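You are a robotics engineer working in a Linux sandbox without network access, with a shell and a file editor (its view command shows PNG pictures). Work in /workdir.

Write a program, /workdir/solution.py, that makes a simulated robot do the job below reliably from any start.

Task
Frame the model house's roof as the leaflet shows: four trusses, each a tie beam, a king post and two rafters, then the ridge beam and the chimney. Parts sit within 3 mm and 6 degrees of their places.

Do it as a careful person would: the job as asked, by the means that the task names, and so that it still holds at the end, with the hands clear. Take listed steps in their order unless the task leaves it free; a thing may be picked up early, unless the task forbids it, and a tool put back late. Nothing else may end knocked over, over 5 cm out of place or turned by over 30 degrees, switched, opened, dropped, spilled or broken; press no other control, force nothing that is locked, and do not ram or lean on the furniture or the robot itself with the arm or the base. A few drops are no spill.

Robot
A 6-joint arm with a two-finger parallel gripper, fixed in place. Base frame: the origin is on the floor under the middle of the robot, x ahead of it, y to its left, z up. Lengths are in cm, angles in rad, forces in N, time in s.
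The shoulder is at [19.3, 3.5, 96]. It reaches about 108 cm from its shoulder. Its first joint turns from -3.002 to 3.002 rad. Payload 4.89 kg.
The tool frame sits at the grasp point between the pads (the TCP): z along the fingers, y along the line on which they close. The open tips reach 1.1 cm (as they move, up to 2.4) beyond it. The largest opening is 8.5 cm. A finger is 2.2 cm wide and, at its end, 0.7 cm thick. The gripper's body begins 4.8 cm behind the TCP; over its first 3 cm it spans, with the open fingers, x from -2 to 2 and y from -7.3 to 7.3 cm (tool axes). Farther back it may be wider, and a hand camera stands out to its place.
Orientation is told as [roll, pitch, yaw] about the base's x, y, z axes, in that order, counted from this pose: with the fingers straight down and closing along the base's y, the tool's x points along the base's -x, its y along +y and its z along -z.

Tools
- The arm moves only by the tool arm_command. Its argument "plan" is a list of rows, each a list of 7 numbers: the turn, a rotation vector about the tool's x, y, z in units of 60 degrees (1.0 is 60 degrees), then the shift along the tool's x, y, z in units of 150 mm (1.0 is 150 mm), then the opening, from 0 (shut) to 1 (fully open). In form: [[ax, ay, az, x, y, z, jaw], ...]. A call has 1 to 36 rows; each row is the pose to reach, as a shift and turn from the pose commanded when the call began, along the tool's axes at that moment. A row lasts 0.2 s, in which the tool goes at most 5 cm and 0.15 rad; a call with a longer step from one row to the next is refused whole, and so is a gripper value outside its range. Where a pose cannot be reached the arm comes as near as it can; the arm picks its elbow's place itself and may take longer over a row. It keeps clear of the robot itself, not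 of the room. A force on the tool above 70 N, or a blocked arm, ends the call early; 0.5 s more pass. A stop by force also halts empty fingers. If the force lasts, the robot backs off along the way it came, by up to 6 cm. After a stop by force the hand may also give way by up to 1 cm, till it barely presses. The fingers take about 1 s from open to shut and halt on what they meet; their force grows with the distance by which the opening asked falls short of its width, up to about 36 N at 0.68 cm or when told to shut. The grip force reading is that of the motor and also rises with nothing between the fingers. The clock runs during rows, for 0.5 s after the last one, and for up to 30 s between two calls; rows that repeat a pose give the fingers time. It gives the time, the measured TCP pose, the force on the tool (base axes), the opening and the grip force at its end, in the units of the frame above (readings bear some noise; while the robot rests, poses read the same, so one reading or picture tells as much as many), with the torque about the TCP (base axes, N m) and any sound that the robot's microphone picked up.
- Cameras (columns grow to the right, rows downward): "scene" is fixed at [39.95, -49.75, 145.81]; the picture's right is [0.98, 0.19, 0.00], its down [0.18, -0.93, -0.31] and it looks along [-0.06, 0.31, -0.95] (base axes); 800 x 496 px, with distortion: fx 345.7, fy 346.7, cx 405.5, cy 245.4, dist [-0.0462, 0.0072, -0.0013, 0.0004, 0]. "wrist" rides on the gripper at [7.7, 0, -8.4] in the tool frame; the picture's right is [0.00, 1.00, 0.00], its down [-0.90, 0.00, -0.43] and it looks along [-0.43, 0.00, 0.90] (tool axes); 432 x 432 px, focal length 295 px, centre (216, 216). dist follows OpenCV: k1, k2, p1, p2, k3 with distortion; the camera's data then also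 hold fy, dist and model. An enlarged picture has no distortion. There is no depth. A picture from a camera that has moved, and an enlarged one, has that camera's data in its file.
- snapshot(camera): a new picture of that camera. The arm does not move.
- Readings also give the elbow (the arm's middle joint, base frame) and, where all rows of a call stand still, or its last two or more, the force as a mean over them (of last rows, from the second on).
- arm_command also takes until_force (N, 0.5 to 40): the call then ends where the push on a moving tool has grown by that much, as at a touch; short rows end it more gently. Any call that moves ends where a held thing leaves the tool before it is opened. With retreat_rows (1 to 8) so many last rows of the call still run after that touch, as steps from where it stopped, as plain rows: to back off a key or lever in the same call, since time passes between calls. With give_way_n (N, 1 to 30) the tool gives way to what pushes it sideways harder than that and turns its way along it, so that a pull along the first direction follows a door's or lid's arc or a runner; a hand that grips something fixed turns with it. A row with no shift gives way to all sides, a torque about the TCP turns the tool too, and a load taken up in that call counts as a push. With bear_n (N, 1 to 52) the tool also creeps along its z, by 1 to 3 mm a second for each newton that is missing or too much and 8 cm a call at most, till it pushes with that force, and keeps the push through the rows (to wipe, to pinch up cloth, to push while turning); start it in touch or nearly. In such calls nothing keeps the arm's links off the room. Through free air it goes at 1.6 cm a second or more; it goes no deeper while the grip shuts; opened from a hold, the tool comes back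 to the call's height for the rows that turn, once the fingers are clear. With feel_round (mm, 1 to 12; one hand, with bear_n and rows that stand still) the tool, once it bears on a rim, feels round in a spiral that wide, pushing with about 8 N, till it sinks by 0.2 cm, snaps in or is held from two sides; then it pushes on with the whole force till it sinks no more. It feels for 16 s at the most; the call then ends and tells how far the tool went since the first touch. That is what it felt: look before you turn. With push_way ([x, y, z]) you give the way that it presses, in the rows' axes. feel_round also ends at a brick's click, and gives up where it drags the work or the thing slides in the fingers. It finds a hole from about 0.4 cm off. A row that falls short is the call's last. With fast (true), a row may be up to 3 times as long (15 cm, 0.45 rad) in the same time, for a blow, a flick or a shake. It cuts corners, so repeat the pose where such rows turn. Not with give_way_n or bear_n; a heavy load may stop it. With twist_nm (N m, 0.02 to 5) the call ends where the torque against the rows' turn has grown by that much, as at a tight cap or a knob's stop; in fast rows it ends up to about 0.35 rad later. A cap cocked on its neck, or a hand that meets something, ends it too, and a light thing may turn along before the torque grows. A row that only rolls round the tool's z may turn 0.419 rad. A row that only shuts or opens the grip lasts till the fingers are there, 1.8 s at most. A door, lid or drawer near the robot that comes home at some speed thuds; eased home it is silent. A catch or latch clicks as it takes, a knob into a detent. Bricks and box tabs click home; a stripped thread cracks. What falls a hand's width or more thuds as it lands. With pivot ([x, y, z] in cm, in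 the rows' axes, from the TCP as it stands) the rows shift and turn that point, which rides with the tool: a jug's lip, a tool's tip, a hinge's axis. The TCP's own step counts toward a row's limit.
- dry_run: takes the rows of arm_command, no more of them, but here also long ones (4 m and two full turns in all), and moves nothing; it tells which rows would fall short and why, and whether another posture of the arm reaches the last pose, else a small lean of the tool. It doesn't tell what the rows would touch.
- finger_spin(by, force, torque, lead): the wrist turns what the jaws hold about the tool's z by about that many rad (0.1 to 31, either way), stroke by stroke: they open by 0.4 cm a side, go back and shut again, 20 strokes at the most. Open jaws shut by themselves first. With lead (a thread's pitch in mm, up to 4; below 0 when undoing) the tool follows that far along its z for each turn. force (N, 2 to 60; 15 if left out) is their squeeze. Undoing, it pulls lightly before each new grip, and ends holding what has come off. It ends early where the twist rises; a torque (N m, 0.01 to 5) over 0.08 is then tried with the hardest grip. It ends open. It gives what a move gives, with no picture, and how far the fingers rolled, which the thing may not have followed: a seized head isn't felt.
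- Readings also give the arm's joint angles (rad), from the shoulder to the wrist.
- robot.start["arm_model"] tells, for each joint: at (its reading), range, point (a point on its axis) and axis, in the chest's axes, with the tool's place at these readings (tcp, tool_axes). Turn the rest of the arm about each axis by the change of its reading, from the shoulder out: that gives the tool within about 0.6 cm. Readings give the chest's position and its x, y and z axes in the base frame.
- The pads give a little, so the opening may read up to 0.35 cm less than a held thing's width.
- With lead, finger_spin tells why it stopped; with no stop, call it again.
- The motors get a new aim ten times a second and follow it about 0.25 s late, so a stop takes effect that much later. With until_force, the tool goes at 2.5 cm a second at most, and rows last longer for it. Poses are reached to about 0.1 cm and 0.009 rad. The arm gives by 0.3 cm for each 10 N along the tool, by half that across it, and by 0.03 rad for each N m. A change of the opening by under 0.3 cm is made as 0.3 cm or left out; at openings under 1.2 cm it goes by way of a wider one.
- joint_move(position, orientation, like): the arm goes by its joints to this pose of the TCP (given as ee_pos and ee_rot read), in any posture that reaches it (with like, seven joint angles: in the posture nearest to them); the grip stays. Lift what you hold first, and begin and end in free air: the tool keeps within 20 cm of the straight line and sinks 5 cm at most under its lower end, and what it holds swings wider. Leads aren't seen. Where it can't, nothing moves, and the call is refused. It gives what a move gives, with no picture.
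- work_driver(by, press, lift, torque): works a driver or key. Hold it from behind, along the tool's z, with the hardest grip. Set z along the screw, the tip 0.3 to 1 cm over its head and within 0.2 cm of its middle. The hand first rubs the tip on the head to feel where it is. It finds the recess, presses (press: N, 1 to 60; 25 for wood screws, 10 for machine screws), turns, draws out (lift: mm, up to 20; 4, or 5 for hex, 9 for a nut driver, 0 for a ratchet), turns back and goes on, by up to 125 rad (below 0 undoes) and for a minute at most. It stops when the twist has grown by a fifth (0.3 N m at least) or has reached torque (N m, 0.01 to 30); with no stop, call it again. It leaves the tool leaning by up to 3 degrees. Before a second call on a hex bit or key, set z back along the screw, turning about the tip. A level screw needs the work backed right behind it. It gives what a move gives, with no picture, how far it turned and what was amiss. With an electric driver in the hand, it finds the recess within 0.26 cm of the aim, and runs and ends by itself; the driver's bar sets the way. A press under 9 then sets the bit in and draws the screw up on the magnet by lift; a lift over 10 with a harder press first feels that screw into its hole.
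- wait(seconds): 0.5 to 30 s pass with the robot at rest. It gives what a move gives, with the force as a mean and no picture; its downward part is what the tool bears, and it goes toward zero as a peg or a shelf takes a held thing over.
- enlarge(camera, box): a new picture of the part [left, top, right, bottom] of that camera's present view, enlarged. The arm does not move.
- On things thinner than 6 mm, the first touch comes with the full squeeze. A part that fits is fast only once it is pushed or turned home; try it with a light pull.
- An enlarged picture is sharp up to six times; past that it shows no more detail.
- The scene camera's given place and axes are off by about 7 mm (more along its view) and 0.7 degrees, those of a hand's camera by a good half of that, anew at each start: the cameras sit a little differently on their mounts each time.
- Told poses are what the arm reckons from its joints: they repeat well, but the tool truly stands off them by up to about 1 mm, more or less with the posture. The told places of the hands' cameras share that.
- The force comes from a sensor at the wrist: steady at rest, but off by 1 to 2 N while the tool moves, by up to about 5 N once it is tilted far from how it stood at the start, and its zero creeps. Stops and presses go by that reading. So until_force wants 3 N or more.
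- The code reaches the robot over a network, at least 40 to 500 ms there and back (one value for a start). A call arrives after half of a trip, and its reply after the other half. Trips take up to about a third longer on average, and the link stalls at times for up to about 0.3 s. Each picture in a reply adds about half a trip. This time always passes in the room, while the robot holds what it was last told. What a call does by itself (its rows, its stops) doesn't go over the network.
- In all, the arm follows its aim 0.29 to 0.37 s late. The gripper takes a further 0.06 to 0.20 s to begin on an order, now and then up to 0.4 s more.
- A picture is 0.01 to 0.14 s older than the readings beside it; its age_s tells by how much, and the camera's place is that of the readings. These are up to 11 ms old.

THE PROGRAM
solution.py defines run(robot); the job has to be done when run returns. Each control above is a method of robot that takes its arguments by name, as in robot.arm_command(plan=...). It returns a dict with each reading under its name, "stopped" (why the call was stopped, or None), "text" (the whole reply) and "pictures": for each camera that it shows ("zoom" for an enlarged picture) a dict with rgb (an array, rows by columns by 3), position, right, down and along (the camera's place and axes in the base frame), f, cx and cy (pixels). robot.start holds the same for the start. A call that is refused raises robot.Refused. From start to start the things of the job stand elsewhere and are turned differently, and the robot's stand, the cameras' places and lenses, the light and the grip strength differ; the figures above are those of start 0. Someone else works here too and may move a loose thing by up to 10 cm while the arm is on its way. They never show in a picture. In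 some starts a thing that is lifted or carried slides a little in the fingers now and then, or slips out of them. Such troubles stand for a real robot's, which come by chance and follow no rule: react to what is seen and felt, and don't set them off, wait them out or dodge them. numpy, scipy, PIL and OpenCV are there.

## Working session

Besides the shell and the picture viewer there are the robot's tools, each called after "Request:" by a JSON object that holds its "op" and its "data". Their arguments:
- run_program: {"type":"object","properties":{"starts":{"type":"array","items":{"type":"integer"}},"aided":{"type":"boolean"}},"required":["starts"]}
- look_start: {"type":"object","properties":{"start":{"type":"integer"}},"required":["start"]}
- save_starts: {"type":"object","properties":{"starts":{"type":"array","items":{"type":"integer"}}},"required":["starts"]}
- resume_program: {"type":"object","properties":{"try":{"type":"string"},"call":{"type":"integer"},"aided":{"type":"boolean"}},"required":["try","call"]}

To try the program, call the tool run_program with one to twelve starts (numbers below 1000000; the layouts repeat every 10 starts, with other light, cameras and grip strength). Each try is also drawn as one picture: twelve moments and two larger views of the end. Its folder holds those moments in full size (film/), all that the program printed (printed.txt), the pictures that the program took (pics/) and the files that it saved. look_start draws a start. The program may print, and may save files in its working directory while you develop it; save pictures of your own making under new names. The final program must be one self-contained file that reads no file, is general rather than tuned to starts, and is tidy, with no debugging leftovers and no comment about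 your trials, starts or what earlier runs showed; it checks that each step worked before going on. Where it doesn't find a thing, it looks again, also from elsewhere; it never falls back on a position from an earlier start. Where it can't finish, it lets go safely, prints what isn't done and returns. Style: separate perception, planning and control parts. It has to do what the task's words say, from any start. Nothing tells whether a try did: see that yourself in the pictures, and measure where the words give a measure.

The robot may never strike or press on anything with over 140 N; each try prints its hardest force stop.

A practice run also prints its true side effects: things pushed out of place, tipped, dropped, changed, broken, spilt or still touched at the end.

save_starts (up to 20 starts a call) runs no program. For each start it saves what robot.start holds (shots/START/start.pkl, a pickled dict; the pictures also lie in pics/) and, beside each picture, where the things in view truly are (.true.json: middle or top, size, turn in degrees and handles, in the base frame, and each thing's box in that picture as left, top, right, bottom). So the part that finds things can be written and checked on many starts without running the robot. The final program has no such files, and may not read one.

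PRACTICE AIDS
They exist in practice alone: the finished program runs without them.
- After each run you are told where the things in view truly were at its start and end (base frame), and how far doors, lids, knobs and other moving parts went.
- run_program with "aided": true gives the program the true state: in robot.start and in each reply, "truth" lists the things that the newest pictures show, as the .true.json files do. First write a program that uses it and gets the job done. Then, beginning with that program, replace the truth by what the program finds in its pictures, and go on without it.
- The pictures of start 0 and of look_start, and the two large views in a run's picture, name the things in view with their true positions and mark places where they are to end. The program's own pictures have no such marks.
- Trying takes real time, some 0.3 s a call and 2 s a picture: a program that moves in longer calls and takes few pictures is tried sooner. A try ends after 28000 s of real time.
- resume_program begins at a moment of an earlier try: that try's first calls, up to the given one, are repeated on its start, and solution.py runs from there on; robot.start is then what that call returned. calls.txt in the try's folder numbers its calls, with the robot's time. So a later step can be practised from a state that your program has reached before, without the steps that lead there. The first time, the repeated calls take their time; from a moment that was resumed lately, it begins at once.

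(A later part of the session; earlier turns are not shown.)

View /workdir/v/ev.png

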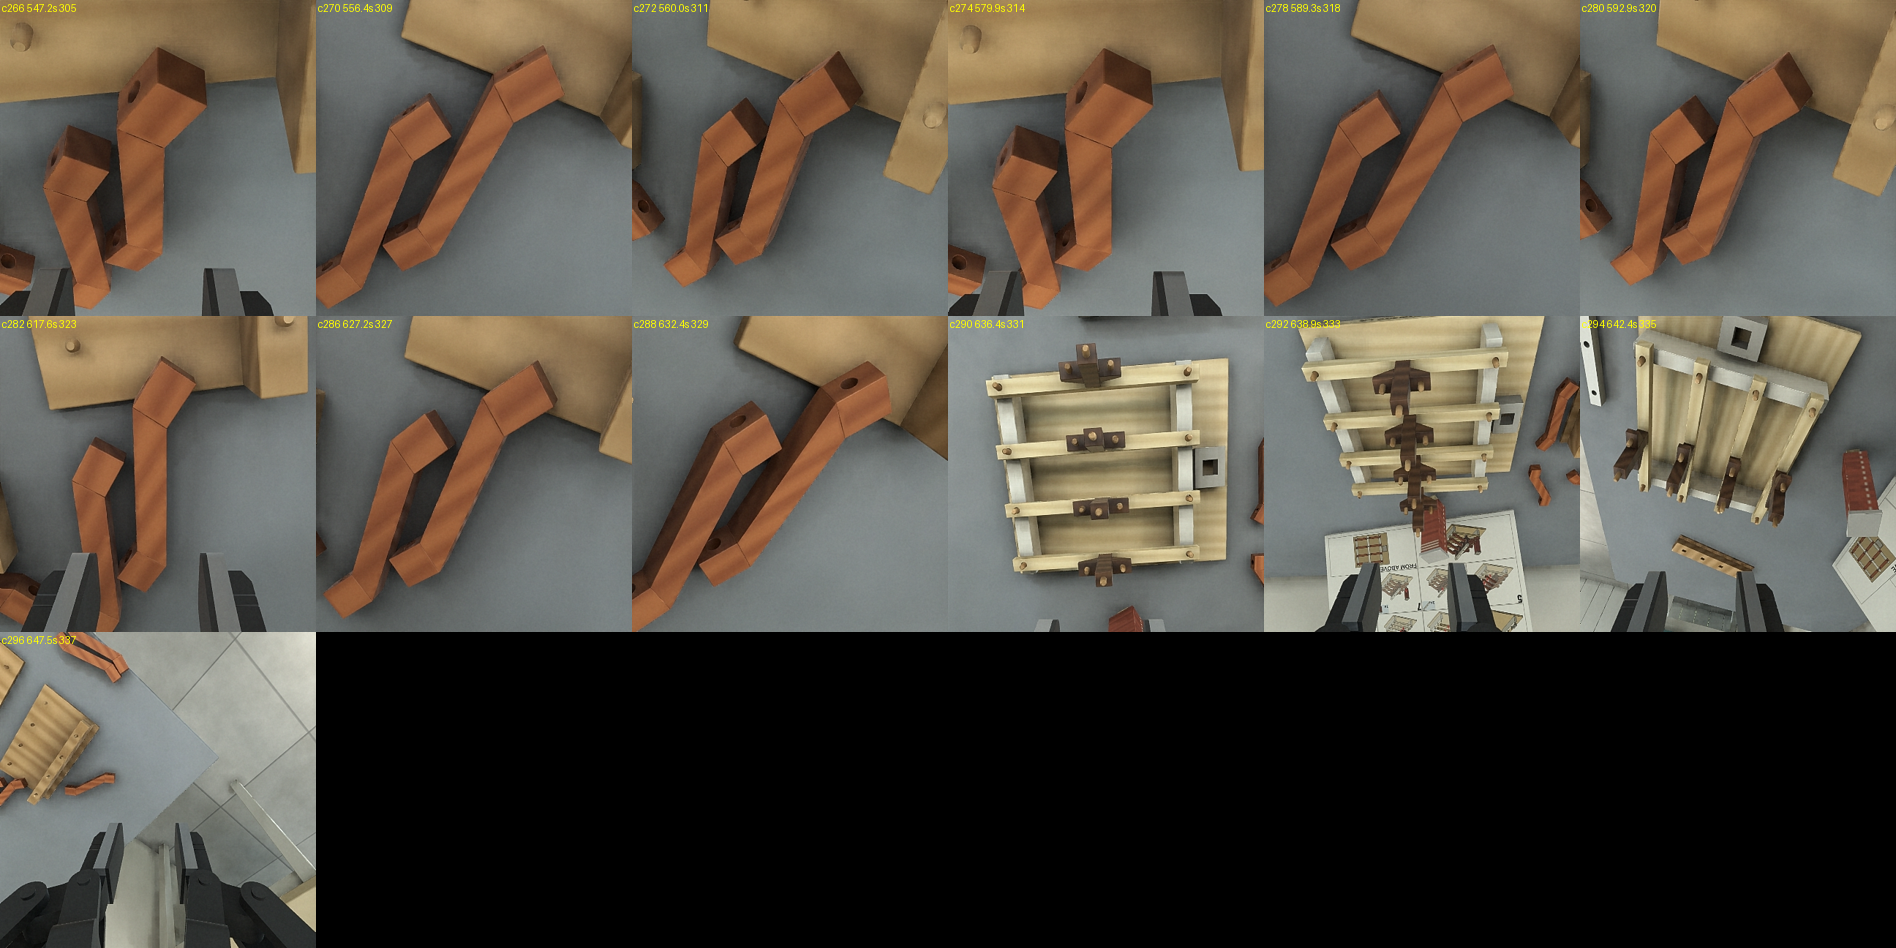

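```bash
cd /workdir && wc -l solution.py src/*.py && awk 'length>120' solution.py | wc -l && cat src/80_job.py
```

```text
  2550 solution.py
    19 src/00_head.py
   198 src/10_geometry.py
   227 src/20_kit.py
   212 src/30_fit.py
   203 src/32_find.py
    76 src/33_beams.py
   442 src/34_scene.py
   214 src/40_motion.py
   384 src/50_plan.py
   129 src/60_control.py
   155 src/70_survey.py
   291 src/80_job.py
  5100 total
0


# ======================================================================================================
# The job: building
# ======================================================================================================

MOST_STEPS, MOST_SETBACKS, MOST_MISHAPS = 250, 40, 2
GOOD_ENOUGH = {"tie": 6.0, "post": 6.0, "rafter": 14.0, "ridge": 6.0, "chimney": 6.0}
# Attempt by attempt, where to try for a socket and for a place: so far along the pads, and so far across them.
SOCKET_PECKS = [[(0, 0)], [(0, 0), (0, 0.08), (0, -0.08)], [(0.12, 0), (-0.12, 0), (0.25, 0), (-0.25, 0)],
                [(0.2, 0.08), (-0.2, -0.08), (0.2, -0.08), (-0.2, 0.08)], [(0.42, 0), (-0.42, 0), (0.6, 0), (-0.6, 0)]]
PLACE_PECKS = [(0, 0), (0, 0), (0.13, 0), (-0.13, 0), (0, 0.1), (0, -0.1), (0, 0)]
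# Where a load's foot stands off to one side of the pads, the aim for a socket leads it by this share of the way.
SOCKET_LEAD = 0.013
FREE_RUNNING = 2.8


class Builder(Surveyor):
    """Takes the parts to their places, one carry at a time."""

    def __init__(self, robot):
        super().__init__(robot)
        self.latest = self.attempt = self.rechecked = None
        self.checked = 0

    def advance(self, places):
        """Takes the part that is easiest to get one hop nearer to its place."""
        kind = places[0].kind
        queue = self.planner.queue(kind, self.latest)
        if not queue:
            return self.search(kind)
        routes = []
        for goals, by_table in ((places[:1], False), (places[:1], True), (places, True))[:len(places) + 1]:
            for part, toll in queue:
                as_laid_out = part.flat and part.conviction >= LEAST_CONVICTION and kind != "rafter"
                if not part.examined and not as_laid_out and (not self.inspect(part) or part.bearer):
                    return None
                hops, cost = self.planner.route(part, goals, by_table=by_table)
                routes += [(cost + toll, part, hops[0])] if hops else []
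                if cost + toll < GOOD_ENOUGH[kind] + 3 * by_table:
                    break
            if any(cost < GOOD_ENOUGH[kind] + 3 + 6 * by_table for cost, _, _ in routes):
                break
        if not routes:
            return self.drag([part for part, _ in queue])
        _, part, hop = min(routes, key=lambda route: route[0])
        self.take(part, hop)
        return self.put(hop)

    def clear_house(self, stray):
        """Lays a part that fell on the house on the table again, or first what has been built in its way."""
        if not stray.examined:
            return self.inspect(stray)
        for part in self.planner.in_the_way(stray) or [stray]:
            hops, _ = self.planner.route(part, ())
            if hops:
                self.take(part, hops[0])
                return self.put(hops[0])
        return self.drag([stray])

    def drag(self, parts):
        """Draws one of some parts, which no grasp reaches, into the open under the shut fingertips."""
        arm = self.arm
        for part in parts:
            plan = self.planner.drag(part)
            if plan:
                break
        else:
            raise Setback(f"no {parts[0].kind} can be reached")
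        (T, travel), arm.opening, self.latest = plan, 0.0, part
        self.go(shift(0, 0, 4) @ T)
        self.planner.failed.append(T)
        arm.feel(shift(0, 0, -0.5) @ T, force=3, step=0.3)
        arm.rub(shift(travel) @ arm.aim, 4.0)
        self.scene.move(part, shift((arm.tool - T)[:3, 3] * (1, 1, 0)) @ part.T)
        arm.rise(5)
        self.inspect(part)

    def take(self, part, hop):
        """Takes a part from where it rests, and lifts it clear."""
        arm, scene, grasp = self.arm, self.scene, hop.grasp
        self.latest, self.attempt, arm.opening = part, part.T @ grasp.T, hop.to_take
        self.go(self.attempt @ shift(0, 0, -HOVER))
        view = self.look(part.corners)
        if not scene.follow(part, view) or part.merit < CERTAIN and not part.examined:
            self.inspect(part)
            raise Setback(f"a {part.kind} is not where it was")
        scene.review([view])
        T = view.place(part) @ grasp.T
        distance, angle = apart(self.attempt, T)
        if distance > 0.8 or angle > 0.12 or self.planner.space(part).hand_room(T, hop.to_take) < -0.1:
            raise Setback(f"a {part.kind} lies otherwise than thought")
        if not arm.feel(T @ shift(0, 0, 2 - HOVER), T) and apart(arm.tool, T)[0] > 0.5:
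            self.back_out(part, "the fingers met something on their way to")
        arm.grip(0)
        if abs(arm.gap - grasp.width) > 0.25:
            arm.grip(hop.to_take)
            self.back_out(part, "the fingers did not close on")
        scene.take_up(part, arm.tool, grasp)
        arm.held_width = grasp.width
        if not arm.feel(shift(0, 0, LIFT + part.sunk) @ arm.aim, force=15):
            arm.grip(hop.to_take)
            self.back_out(scene.set_down(arm.tool @ part.T, part.sunk), "something holds back")

    def back_out(self, part, trouble):
        self.arm.draw_back(HOVER)
        self.inspect(part)
        raise Setback(f"{trouble} a {part.kind}")

    def sight(self, station):
        """Looks at the load over its station; tells the tool pose that would set it down there."""
        scene, load, support = self.scene, self.scene.load, station.support
        view = self.look(np.vstack([apply(T, load.shape.corners) for T in (self.arm.tool @ load.T, station.T)]))
        if not scene.track_load(view):
            self.arm.rise(station.depth + 2)
            self.put_aside()
            raise Setback(f"the {load.kind} did not sit in the fingers as it should")
        if support is None:
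            return station.T @ inv(load.T)
        if scene.track(support, [view]) < TRACKED[support.kind] * (0.5 if support is self.rechecked else 1):
            self.arm.rise(station.depth + 1)
            self.rechecked, self.attempt = support, self.attempt if support is self.rechecked else None
            self.inspect(support)
            raise Setback(f"the {support.kind} may have moved")
        play = scene.play(station.place) if station.place else np.eye(4)
        return view.place(support) @ play @ station.local @ inv(load.T)

    def aim_for(self, hop):
        """As sight; and makes sure that the hand still has room if the load has slid in it."""
        T, space = self.sight(hop.station), self.planner.space()
        distance, angle = apart(T, hop.station.T @ hop.grasp.T)
        if (distance > 0.3 or angle > 0.05) and min(
                space.hand_room(T, hop.to_leave), space.hand_room(T, self.gap) - 0.15 * bool(hop.station.place)) < 0:
            raise Setback(f"the hand has no room to put the {self.scene.load.kind} down")
        return T

    def misfit(self, T):
        """How far the load's corners are, at most, from where they would be with the tool at T."""
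        return np.abs(apply(self.arm.tool, self.scene.load.corners) - apply(T, self.scene.load.corners)).max(0)

    def put(self, hop):
        """Carries the load to its station, lets it down there and lets go."""
        arm, station = self.arm, hop.station
        self.attempt = station.T @ inv(self.scene.load.T)
        self.go(self.planner.lookout(station, self.gap))
        T = self.aim_for(hop)
        self.go(shift(station.berth + (station.depth + LIFT) * Z) @ T)
        for attempt in range(len(PLACE_PECKS if station.place else SOCKET_PECKS)):
            beside, above = shift(station.berth + (station.depth + 1.3) * Z) @ T, shift(0, 0, station.depth + 0.5) @ T
            near = arm.feel(beside, above, force=5)
            if near and self.let_down(self.sight(station) if station.support else T, station, attempt):
                return self.let_go(hop.to_leave, station)
            arm.rise(max(0.6, T[2, 3] + station.depth + 1.3 - arm.aim[2, 3]))
            T = self.aim_for(hop)
        raise Setback(f"the {self.scene.load.kind} does not go into its place")

    def peck(self, T, depth, aside, force):
        """Tries to get the load started on its pegs or in its hole, somewhat aside from T.

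        Tells the tool pose that would then set it down, whether the tool got low enough, and the push and twist on it.
        """
        arm, across = self.arm, unit(T[:3, 1] * (1, 1, 0))
        T = shift(aside[0] * np.cross(across, Z) + aside[1] * across) @ T
        if arm.aim[2, 3] < T[2, 3] + depth + 0.15:
            arm.feel(shift(0, 0, 0.3) @ arm.aim, shift(0, 0, depth + 0.2) @ T, force=5, step=0.2)
        elif self.misfit(T)[:2].max() > 0.06:
            arm.feel(shift(0, 0, depth + 0.2) @ T, force=5, step=0.2)
        push, twist = arm.press(shift(0, 0, depth - 0.45) @ T, force, 0.14)
        return T, arm.tool[2, 3] - T[2, 3] < depth - 0.25, push, twist

    def thread(self, T, station, attempt):
        """Gets the load started at its station; tells the tool pose that then sets it down, or None."""
        most_twist = 0.2 + 0.05 * attempt
        if not station.place:
            corners = self.scene.load.corners
            foot = corners[np.argsort(apply(T, corners)[:, 2])[:4]].mean(0)
            for aside in SOCKET_PECKS[attempt]:
                spot, low, _, twist = self.peck(T, station.depth, np.add(aside, (0, SOCKET_LEAD * foot[1])), 5)
                if low:
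                    return spot if twist < most_twist else None
            return None
        spot, low, push, twist = self.peck(T, station.depth, PLACE_PECKS[attempt], 12)
        if low and push < FREE_RUNNING and twist < most_twist:
            return spot
        if attempt >= (len(PLACE_PECKS) - 1 if low else 2):
            self.arm.feel_round()
            return T
        return None

    def let_down(self, T, station, attempt):
        """Brings the load down from just above its station; tells whether it went home."""
        T = self.thread(T, station, attempt) if station.support else T
        if T is None:
            return False
        self.arm.press(shift(0, 0, -0.2) @ T, 12 if station.place else 5, 0.25)
        return (self.misfit(self.sight(station)) < (0.25 if station.place else (1.0, 1.0, 0.6))).all()

    def let_go(self, opening, station):
        """Opens the fingers, draws them back and sees how the part stands."""
        arm, scene = self.arm, self.scene
        arm.grip(opening)
        T = arm.tool @ scene.load.T @ station.sag
        if not station.place:
            T[2, 3] = station.settled.T[2, 3]
        part = self.latest = scene.set_down(T, 0.0 if station.place else station.depth)
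        arm.draw_back(HOVER)
        seen = scene.follow(part, self.look(part.corners)) and (scene.enter(part) or not station.place)
        if not seen and not (self.inspect(part) and (part.bearer or not station.place)):
            raise Setback(f"the {part.kind} did not stay as it was put")
        self.rechecked, self.doubts = None, 0

    def put_aside(self):
        """Lays the load on a free stretch of the table, however it sits in the fingers."""
        self.go(self.planner.over_free_table(self.gap))
        self.lay_down()

    def lay_down(self):
        """Lowers the load till it rests on whatever is below, and lets go."""
        arm = self.arm
        arm.feel(shift(0, 0, self.scene.table + fingertip(0) - arm.aim[2, 3]) @ arm.aim)
        arm.grip(min(FULL_GAP, arm.gap + 2))
        self.scene.drop(arm.tool)
        arm.draw_back(HOVER)

    def carry_on(self, places):
        """Finds a new route for a load whose first one has come to nothing, or puts it aside to be looked at anew."""
        load = self.scene.load
        part, held = load.at(self.arm.tool @ load.T), Grasp(inv(load.T), self.arm.held_width)
        wanted = places[0].kind == load.kind and load.mishaps < MOST_MISHAPS and not self.scene.strays()
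        load.mishaps += 1
        for by_table in (False, True) if wanted else ():
            hops, _ = self.planner.route(part, places, held, by_table)
            if hops:
                return self.put(hops[0])
        return self.put_aside()

    def step(self):
        """Does what is most pressing; tells whether there was anything left to do."""
        scene, places, self.attempt = self.scene, self.scene.open_places(), None
        if scene.ground is None:
            self.survey()
        elif self.doubts >= MOST_DOUBTS:
            self.take_stock()
        elif scene.lost:
            self.search(scene.lost[0].kind)
        elif scene.load:
            self.carry_on(places)
        elif scene.strays():
            self.clear_house(scene.strays()[0])
        elif len(scene.built) != self.checked and (not places or places in STEPS):
            self.check_roof()
            self.checked = len(scene.built)
        elif places:
            self.advance(places)
        else:
            return False
        return True

    def build(self):
        setbacks = 0
        for _ in range(MOST_STEPS):
            try:
                if setbacks >= MOST_SETBACKS or not self.step():
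                    return
            except Slip as slip:
                print(f"Trying again: {slip}.")
                self.scene.drop(self.arm.tool)
                self.arm.grip(3.0)
            except (Setback, self.arm.robot.Refused) as trouble:
                print(f"Trying again: {trouble}.")
                self.planner.failed += [self.attempt] * (self.attempt is not None)
                setbacks, self.doubts = setbacks + 1, self.doubts + 1

    def finish(self):
        """Leaves the hand empty and clear, and says what is not done."""
        for release in (self.put_aside, self.lay_down):
            with contextlib.suppress(Setback, self.arm.robot.Refused):
                if self.scene.load:
                    release()
        with contextlib.suppress(Setback, self.arm.robot.Refused):
            self.climb(self.scene.table + SAFE_HEIGHT + 6 - self.arm.aim[2, 3])
        undone = [place.name for step in STEPS for place in step if place not in self.scene.built]
        print(f"Not done: {', '.join(undone)}." if undone else "The roof is framed.")


def run(robot):
    builder = Builder(robot)
    try:
        builder.build()
    finally:
        builder.finish()
```

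```bash
cd /workdir && cat src/70_survey.py && cat src/00_head.py && cat dev/m37.py && cat dev/build.sh
```

```text
# ======================================================================================================
# The job: looking around
# ======================================================================================================

MOST_ZOOM, SAFE_HEIGHT, MOST_DOUBTS = 2.5, 16.0, 3


class Surveyor:
    """Takes the hand and its camera around the table, and keeps the scene up to date.

    Doubts gather with each setback; when they are too many, the whole table is looked at anew.
    """

    def __init__(self, robot):
        self.arm, self.scene, self.kinematics = Arm(robot), Scene(), Kinematics(robot.start)
        self.lens = Lens(robot.start["pictures"]["wrist"], self.arm.tool)
        self.planner = Planner(self.kinematics, self.lens, self.scene)
        self.scene.table, self.doubts = self.arm.tool[2, 3] - 24, 0
        self.staggers = itertools.cycle((0.5, -0.25, 0.25, -0.5, 0.0))

    @property
    def gap(self):
        return round(self.arm.gap if self.scene.load else self.arm.opening, 1)

    def climb(self, height):
        """Takes the hand so much higher, and nearer to the robot if the arm is at full stretch."""
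        T = self.kinematics.setting_out(self.arm.aim).raised(self.arm.aim, height) if height > 0 else None
        if T is not None:
            self.arm.feel(T, force=20)

    def go(self, T):
        """Takes the hand to a pose by a clear way."""
        arm, safe_height = self.arm, self.scene.table + SAFE_HEIGHT
        legs = self.planner.way(arm.aim, T, self.gap)
        if legs is None and arm.aim[2, 3] < safe_height + 10:
            self.climb(5)
            legs = self.planner.way(arm.aim, T, self.gap)
        if legs and arm.follow(legs, safe_height):
            return
        self.planner.failed.append(T)
        if legs is None:
            raise NoWay("no clear way for the arm")
        self.doubts = MOST_DOUBTS
        self.climb(4)
        raise Setback("the arm was stopped on its way")

    def look(self, points=None):
        """A view from where the hand is, enlarged as far as some points allow."""
        zoom, centre = 1.0, None
        if points is not None:
            pixels = self.lens.pixels(apply(inv(self.arm.tool), points))
            zoom = min(MOST_ZOOM, self.lens.size / (1.15 * np.ptp(pixels, axis=0).max() + 30))
            centre = (pixels.min(0) + pixels.max(0)) / 2
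        view, load = View(self.arm.photograph(zoom, centre), self.lens, self.arm.gap), self.scene.load
        if load:
            view.riders.append(load.at(view.tool @ load.T))
        return view

    def tour(self, poses, points=None):
        """Views from those of some poses that the arm has a way to."""
        for T in poses:
            try:
                self.go(T)
            except NoWay:
                continue
            yield self.look(points)

    def look_round(self, points, count, distance, subject=None, taken=()):
        """Views of some points from different sides."""
        poses = self.planner.viewpoints(points, count, distance, self.arm.aim, self.gap, subject, taken)
        views = list(self.tour(poses, points))
        if not views:
            raise Setback("no place to look from")
        return views

    def view_house(self, count):
        house = self.scene.house
        corners = np.vstack([body.corners for body in (house, *self.scene.built.values())])
        return self.look_round(corners, count, 36, house)

    def view_table(self, stagger):
        """Views that cover the table around the house."""
        return list(self.tour(self.planner.survey(self.arm.aim, self.gap, stagger)))

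    def find_house(self):
        """Sweeps the camera across the front of the robot till the house shows."""
        height, views = self.scene.table + 27, []
        bearings = (-28, 0, 28, 56)[::1 if self.kinematics.bearing(self.arm.tool[:3, 3]) < 14 * DEG else -1]
        stops = [(b, 50) for b in (*bearings, 84, -56)] + [(b, 64) for b in range(-42, 71, 28)]
        for view in self.tour(self.planner.overhead(bearing * DEG, reach, 0, height) for bearing, reach in stops):
            views.append(view)
            if len(views) > 1 and self.scene.find_house(views[-2:], height):
                return views
        raise Setback("the house is not to be seen")

    def survey(self):
        """Finds the house, the camera's true seat and all that stands on the table."""
        self.arm.opening, self.lens.error = FULL_GAP, np.eye(4)
        views = self.find_house() + self.view_house(4) + self.view_table(0.0)
        if not self.scene.calibrate(views):
            raise Setback("the views do not agree on the house")
        self.scene.detect_layout(views)
        for body in [body for body in self.scene.bodies if body.merit < CERTAIN and body.kind != "leaflet"]:
            self.inspect(body)
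        if any(self.scene.missing(kind) for kind in COUNTS):
            self.scene.detect_layout(views + self.view_table(next(self.staggers)))

    def inspect(self, body):
        """Has a close look at a thing, from more sides while its way round is in doubt; tells whether it is there."""
        if body is self.scene.house:
            return self.scene.examine(body, self.view_house(4))
        views, in_doubt = [], True
        while in_doubt and len(views) < 5:
            views += self.look_round(body.corners, 2, 14 + 1.6 * body.shape.radius, body, views)
            if not self.scene.examine(body, views):
                self.scene.lose(body)
                return False
            in_doubt = body.kind in LOOKALIKES and not body.bearer and body.conviction < FAIR_CONVICTION
        return True

    def check_roof(self):
        """Sees where the house stands and, unless a load is in the way, whether all built parts still sit in place.

        What bears a part that does is taken to do so too.
        """
        scene, views = self.scene, self.view_house(3)
        if scene.track(scene.house, views) < TRACKED["house"] and scene.examine(scene.house, views):
            scene.track(scene.house, views)
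        for place, part in reversed([] if scene.load else list(scene.built.items())):
            if not scene.bears(place) and not (scene.confirm(part, views) and scene.enter(part)):
                self.inspect(part)
        return views

    def take_stock(self):
        """Looks at the house and the whole table anew."""
        self.doubts = 0
        self.scene.take_stock(self.check_roof() + self.view_table(next(self.staggers)))

    def search(self, kind):
        """Looks for a missing thing of a kind: around where it last was, and then all over the table."""
        scene, views = self.scene, []
        for body in [body for body in scene.lost if body.kind == kind][:1]:
            for radius, count, distance in ((11, 3, 30), (22, 4, 40)):
                middle = np.r_[body.middle[:2], scene.table + 2]
                views += self.look_round(middle + rings(0, 0, [(radius, 0)], 12), count, distance, body, views)
                scene.review(views)
                if scene.detect(kind, views, middle[:2] - radius - 8, middle[:2] + radius + 8, kind in PARTS):
                    return
        missing = scene.missing(kind)
        self.take_stock()
        scene.lost = [body for body in scene.lost if body.kind != kind]
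        if scene.missing(kind) >= missing:
            raise Setback(f"a {kind} is not to be found")
"""Frames the model house's roof in the leaflet's order.

Four tie beams, four king posts, the four rafters on the chimney's side, the other four, the ridge
beam and the chimney. A part that lies the wrong way for its place is first stood in a square socket
and taken anew.

The file runs from geometry and the kit's drawings over perception, planning and control to the job
itself. Lengths are in cm, angles in rad. A pose is a 4 x 4 matrix.
"""
import contextlib
import copy
import functools
import itertools

import cv2
import numpy as np
from scipy.spatial import ConvexHull, cKDTree
from scipy.spatial.transform import Rotation

import numpy as np
# house(x,y,deg); 8 rafters; ties; posts (true end positions from the run's reply)
R={90:((63.5,-9.9,-90),[(54.5,-6.1),(60.4,-17.3),(60.5,-6.1),(54.4,-17.3),(66.4,-17.3),(66.4,-6.0),(72.5,-6.0),(72.5,-17.3)],[(54.5,-11.7),(54.4,-11.7),(60.4,-11.7),(60.4,-11.7),(72.4,-11.7),(66.4,-11.6),(66.4,-11.7)]),
91:((62.2,46.6,140),[(54.7,49.2),(50.7,44.5),(62.4,58.3),(71,51),(67.1,46.4),(58.5,53.7),(63.2,41.9),(59.3,37.3)],[(66.7,54.6),(55,40.9),(62.8,50.1),(58.9,45.5)]),
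92:((46.4,45.7,46),[(50.1,36.7),(49.4,53.1),(37.2,49.2),(45,57.3),(58,44.8),(41.6,45),(45.8,40.9),(53.7,48.9)],[(54,40.7),(41.1,53.2),(45.5,49.1),(49.8,44.9),(49.7,44.9)]),
93:((46,56.9,-42),[(53.5,54.2),(41.1,57.3),(45.4,45.3),(37.1,52.9),(57.5,58.6),(49.2,66.2),(45.1,61.7),(49.5,49.8)],[(41.3,49.1),(53.4,62.4),(45.3,53.5),(49.3,57.9),(53.3,62.4),(49.3,58)]),
94:((55.5,48.5,-45),[(59.1,57.7),(54.8,53.4),(46.4,44.9),(54.3,37),(58.5,41.2),(67,49.7),(50.6,49.2),(62.7,45.4)],[(50.3,40.9),(58.8,49.4),(54.5,45.2),(54.5,45.1),(63,53.7)]),
95:((59.7,44.2,-46),[(67,40.9),(54.8,44.9),(63.6,53.2),(62.6,36.8),(50.4,40.8),(71.3,45),(59.2,49),(58.2,32.6)],[(58.7,40.8),(54.3,36.7),(63,44.9),(63.1,44.9),(67.5,49.1)]),
96:((52.2,43.9,-42),[(55.3,53.2),(59.6,41.2),(63.6,45.7),(43.3,39.9),(51.6,32.3),(47.2,44.3),(55.6,36.7),(51.3,48.8)],[(47.4,36.1),(55.5,45),(51.4,40.5),(59.5,49.4)]),
97:((38.8,49.6,-43),[(42.1,42.4),(38,38.1),(29.8,45.8),(34,50.1),(42.1,58.9),(46.2,46.7),(38,54.5),(50.3,51.2)],[(38,46.2),(46.2,55),(33.9,41.9),(42.1,50.6)]),
98:((57.3,-15.2,-90),[(48.3,-22.6),(54.4,-11.3),(66.2,-22.6),(60.2,-22.7),(54.2,-22.6),(48.4,-11.3),(60.3,-11.4),(66.4,-11.4)],[(48.3,-17),(66.3,-17),(60.3,-17.1),(60.3,-17),(54.3,-16.9)]),
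99:((52.4,56.3,-40),[(51.4,61),(55.2,65.7),(59.9,53.7),(63.8,58.4),(52.1,44.6),(43.6,51.9),(47.4,56.4),(56,49.2)],[(47.9,48.2),(51.7,52.8),(55.7,57.4),(59.5,62)])}
for s,((x,y,a),raf,mid) in R.items():
    a=np.radians(a); M=np.array([[np.cos(a),np.sin(a)],[-np.sin(a),np.cos(a)]])
    loc=lambda p:(np.array(p)-(x,y))@M.T+(-1.75,0)
    P=np.array([(sx*5.625,t) for sx in(-1,1) for t in(-9,-3,3,9)]); Q=np.array([(0,t) for t in(-9,-3,3,9)])
    d=np.linalg.norm(loc(raf)[:,None]-P,axis=2); e=np.linalg.norm(loc(mid)[:,None]-Q,axis=2)
    print(s,'rafters %.2f'%d.min(1).max(),len(set(d.argmin(1))),'ties/posts %.2f'%e.min(1).max(),len(set(e.argmin(1))))
#!/bin/bash
# dev/build.sh [extra files]: joins the sources (and a development tail) into solution.py
cd /workdir && cat src/*.py "$@" > solution.py && python3 -c "import ast;ast.parse(open('solution.py').read())" && wc -l solution.py
```

```bash
cd /workdir && dev/build.sh && md5sum solution.py && cp solution.py dev/solution_042.py && df -h /workdir | tail -1 && ls | head -30
```

```text
2550 solution.py
47cb6d5ba2441590a2624e3edf4f8072  solution.py
/dev/vda        252G  3.8G   78G   5% /
dev
pics
runs
shots
solution.py
src
start0
v
```

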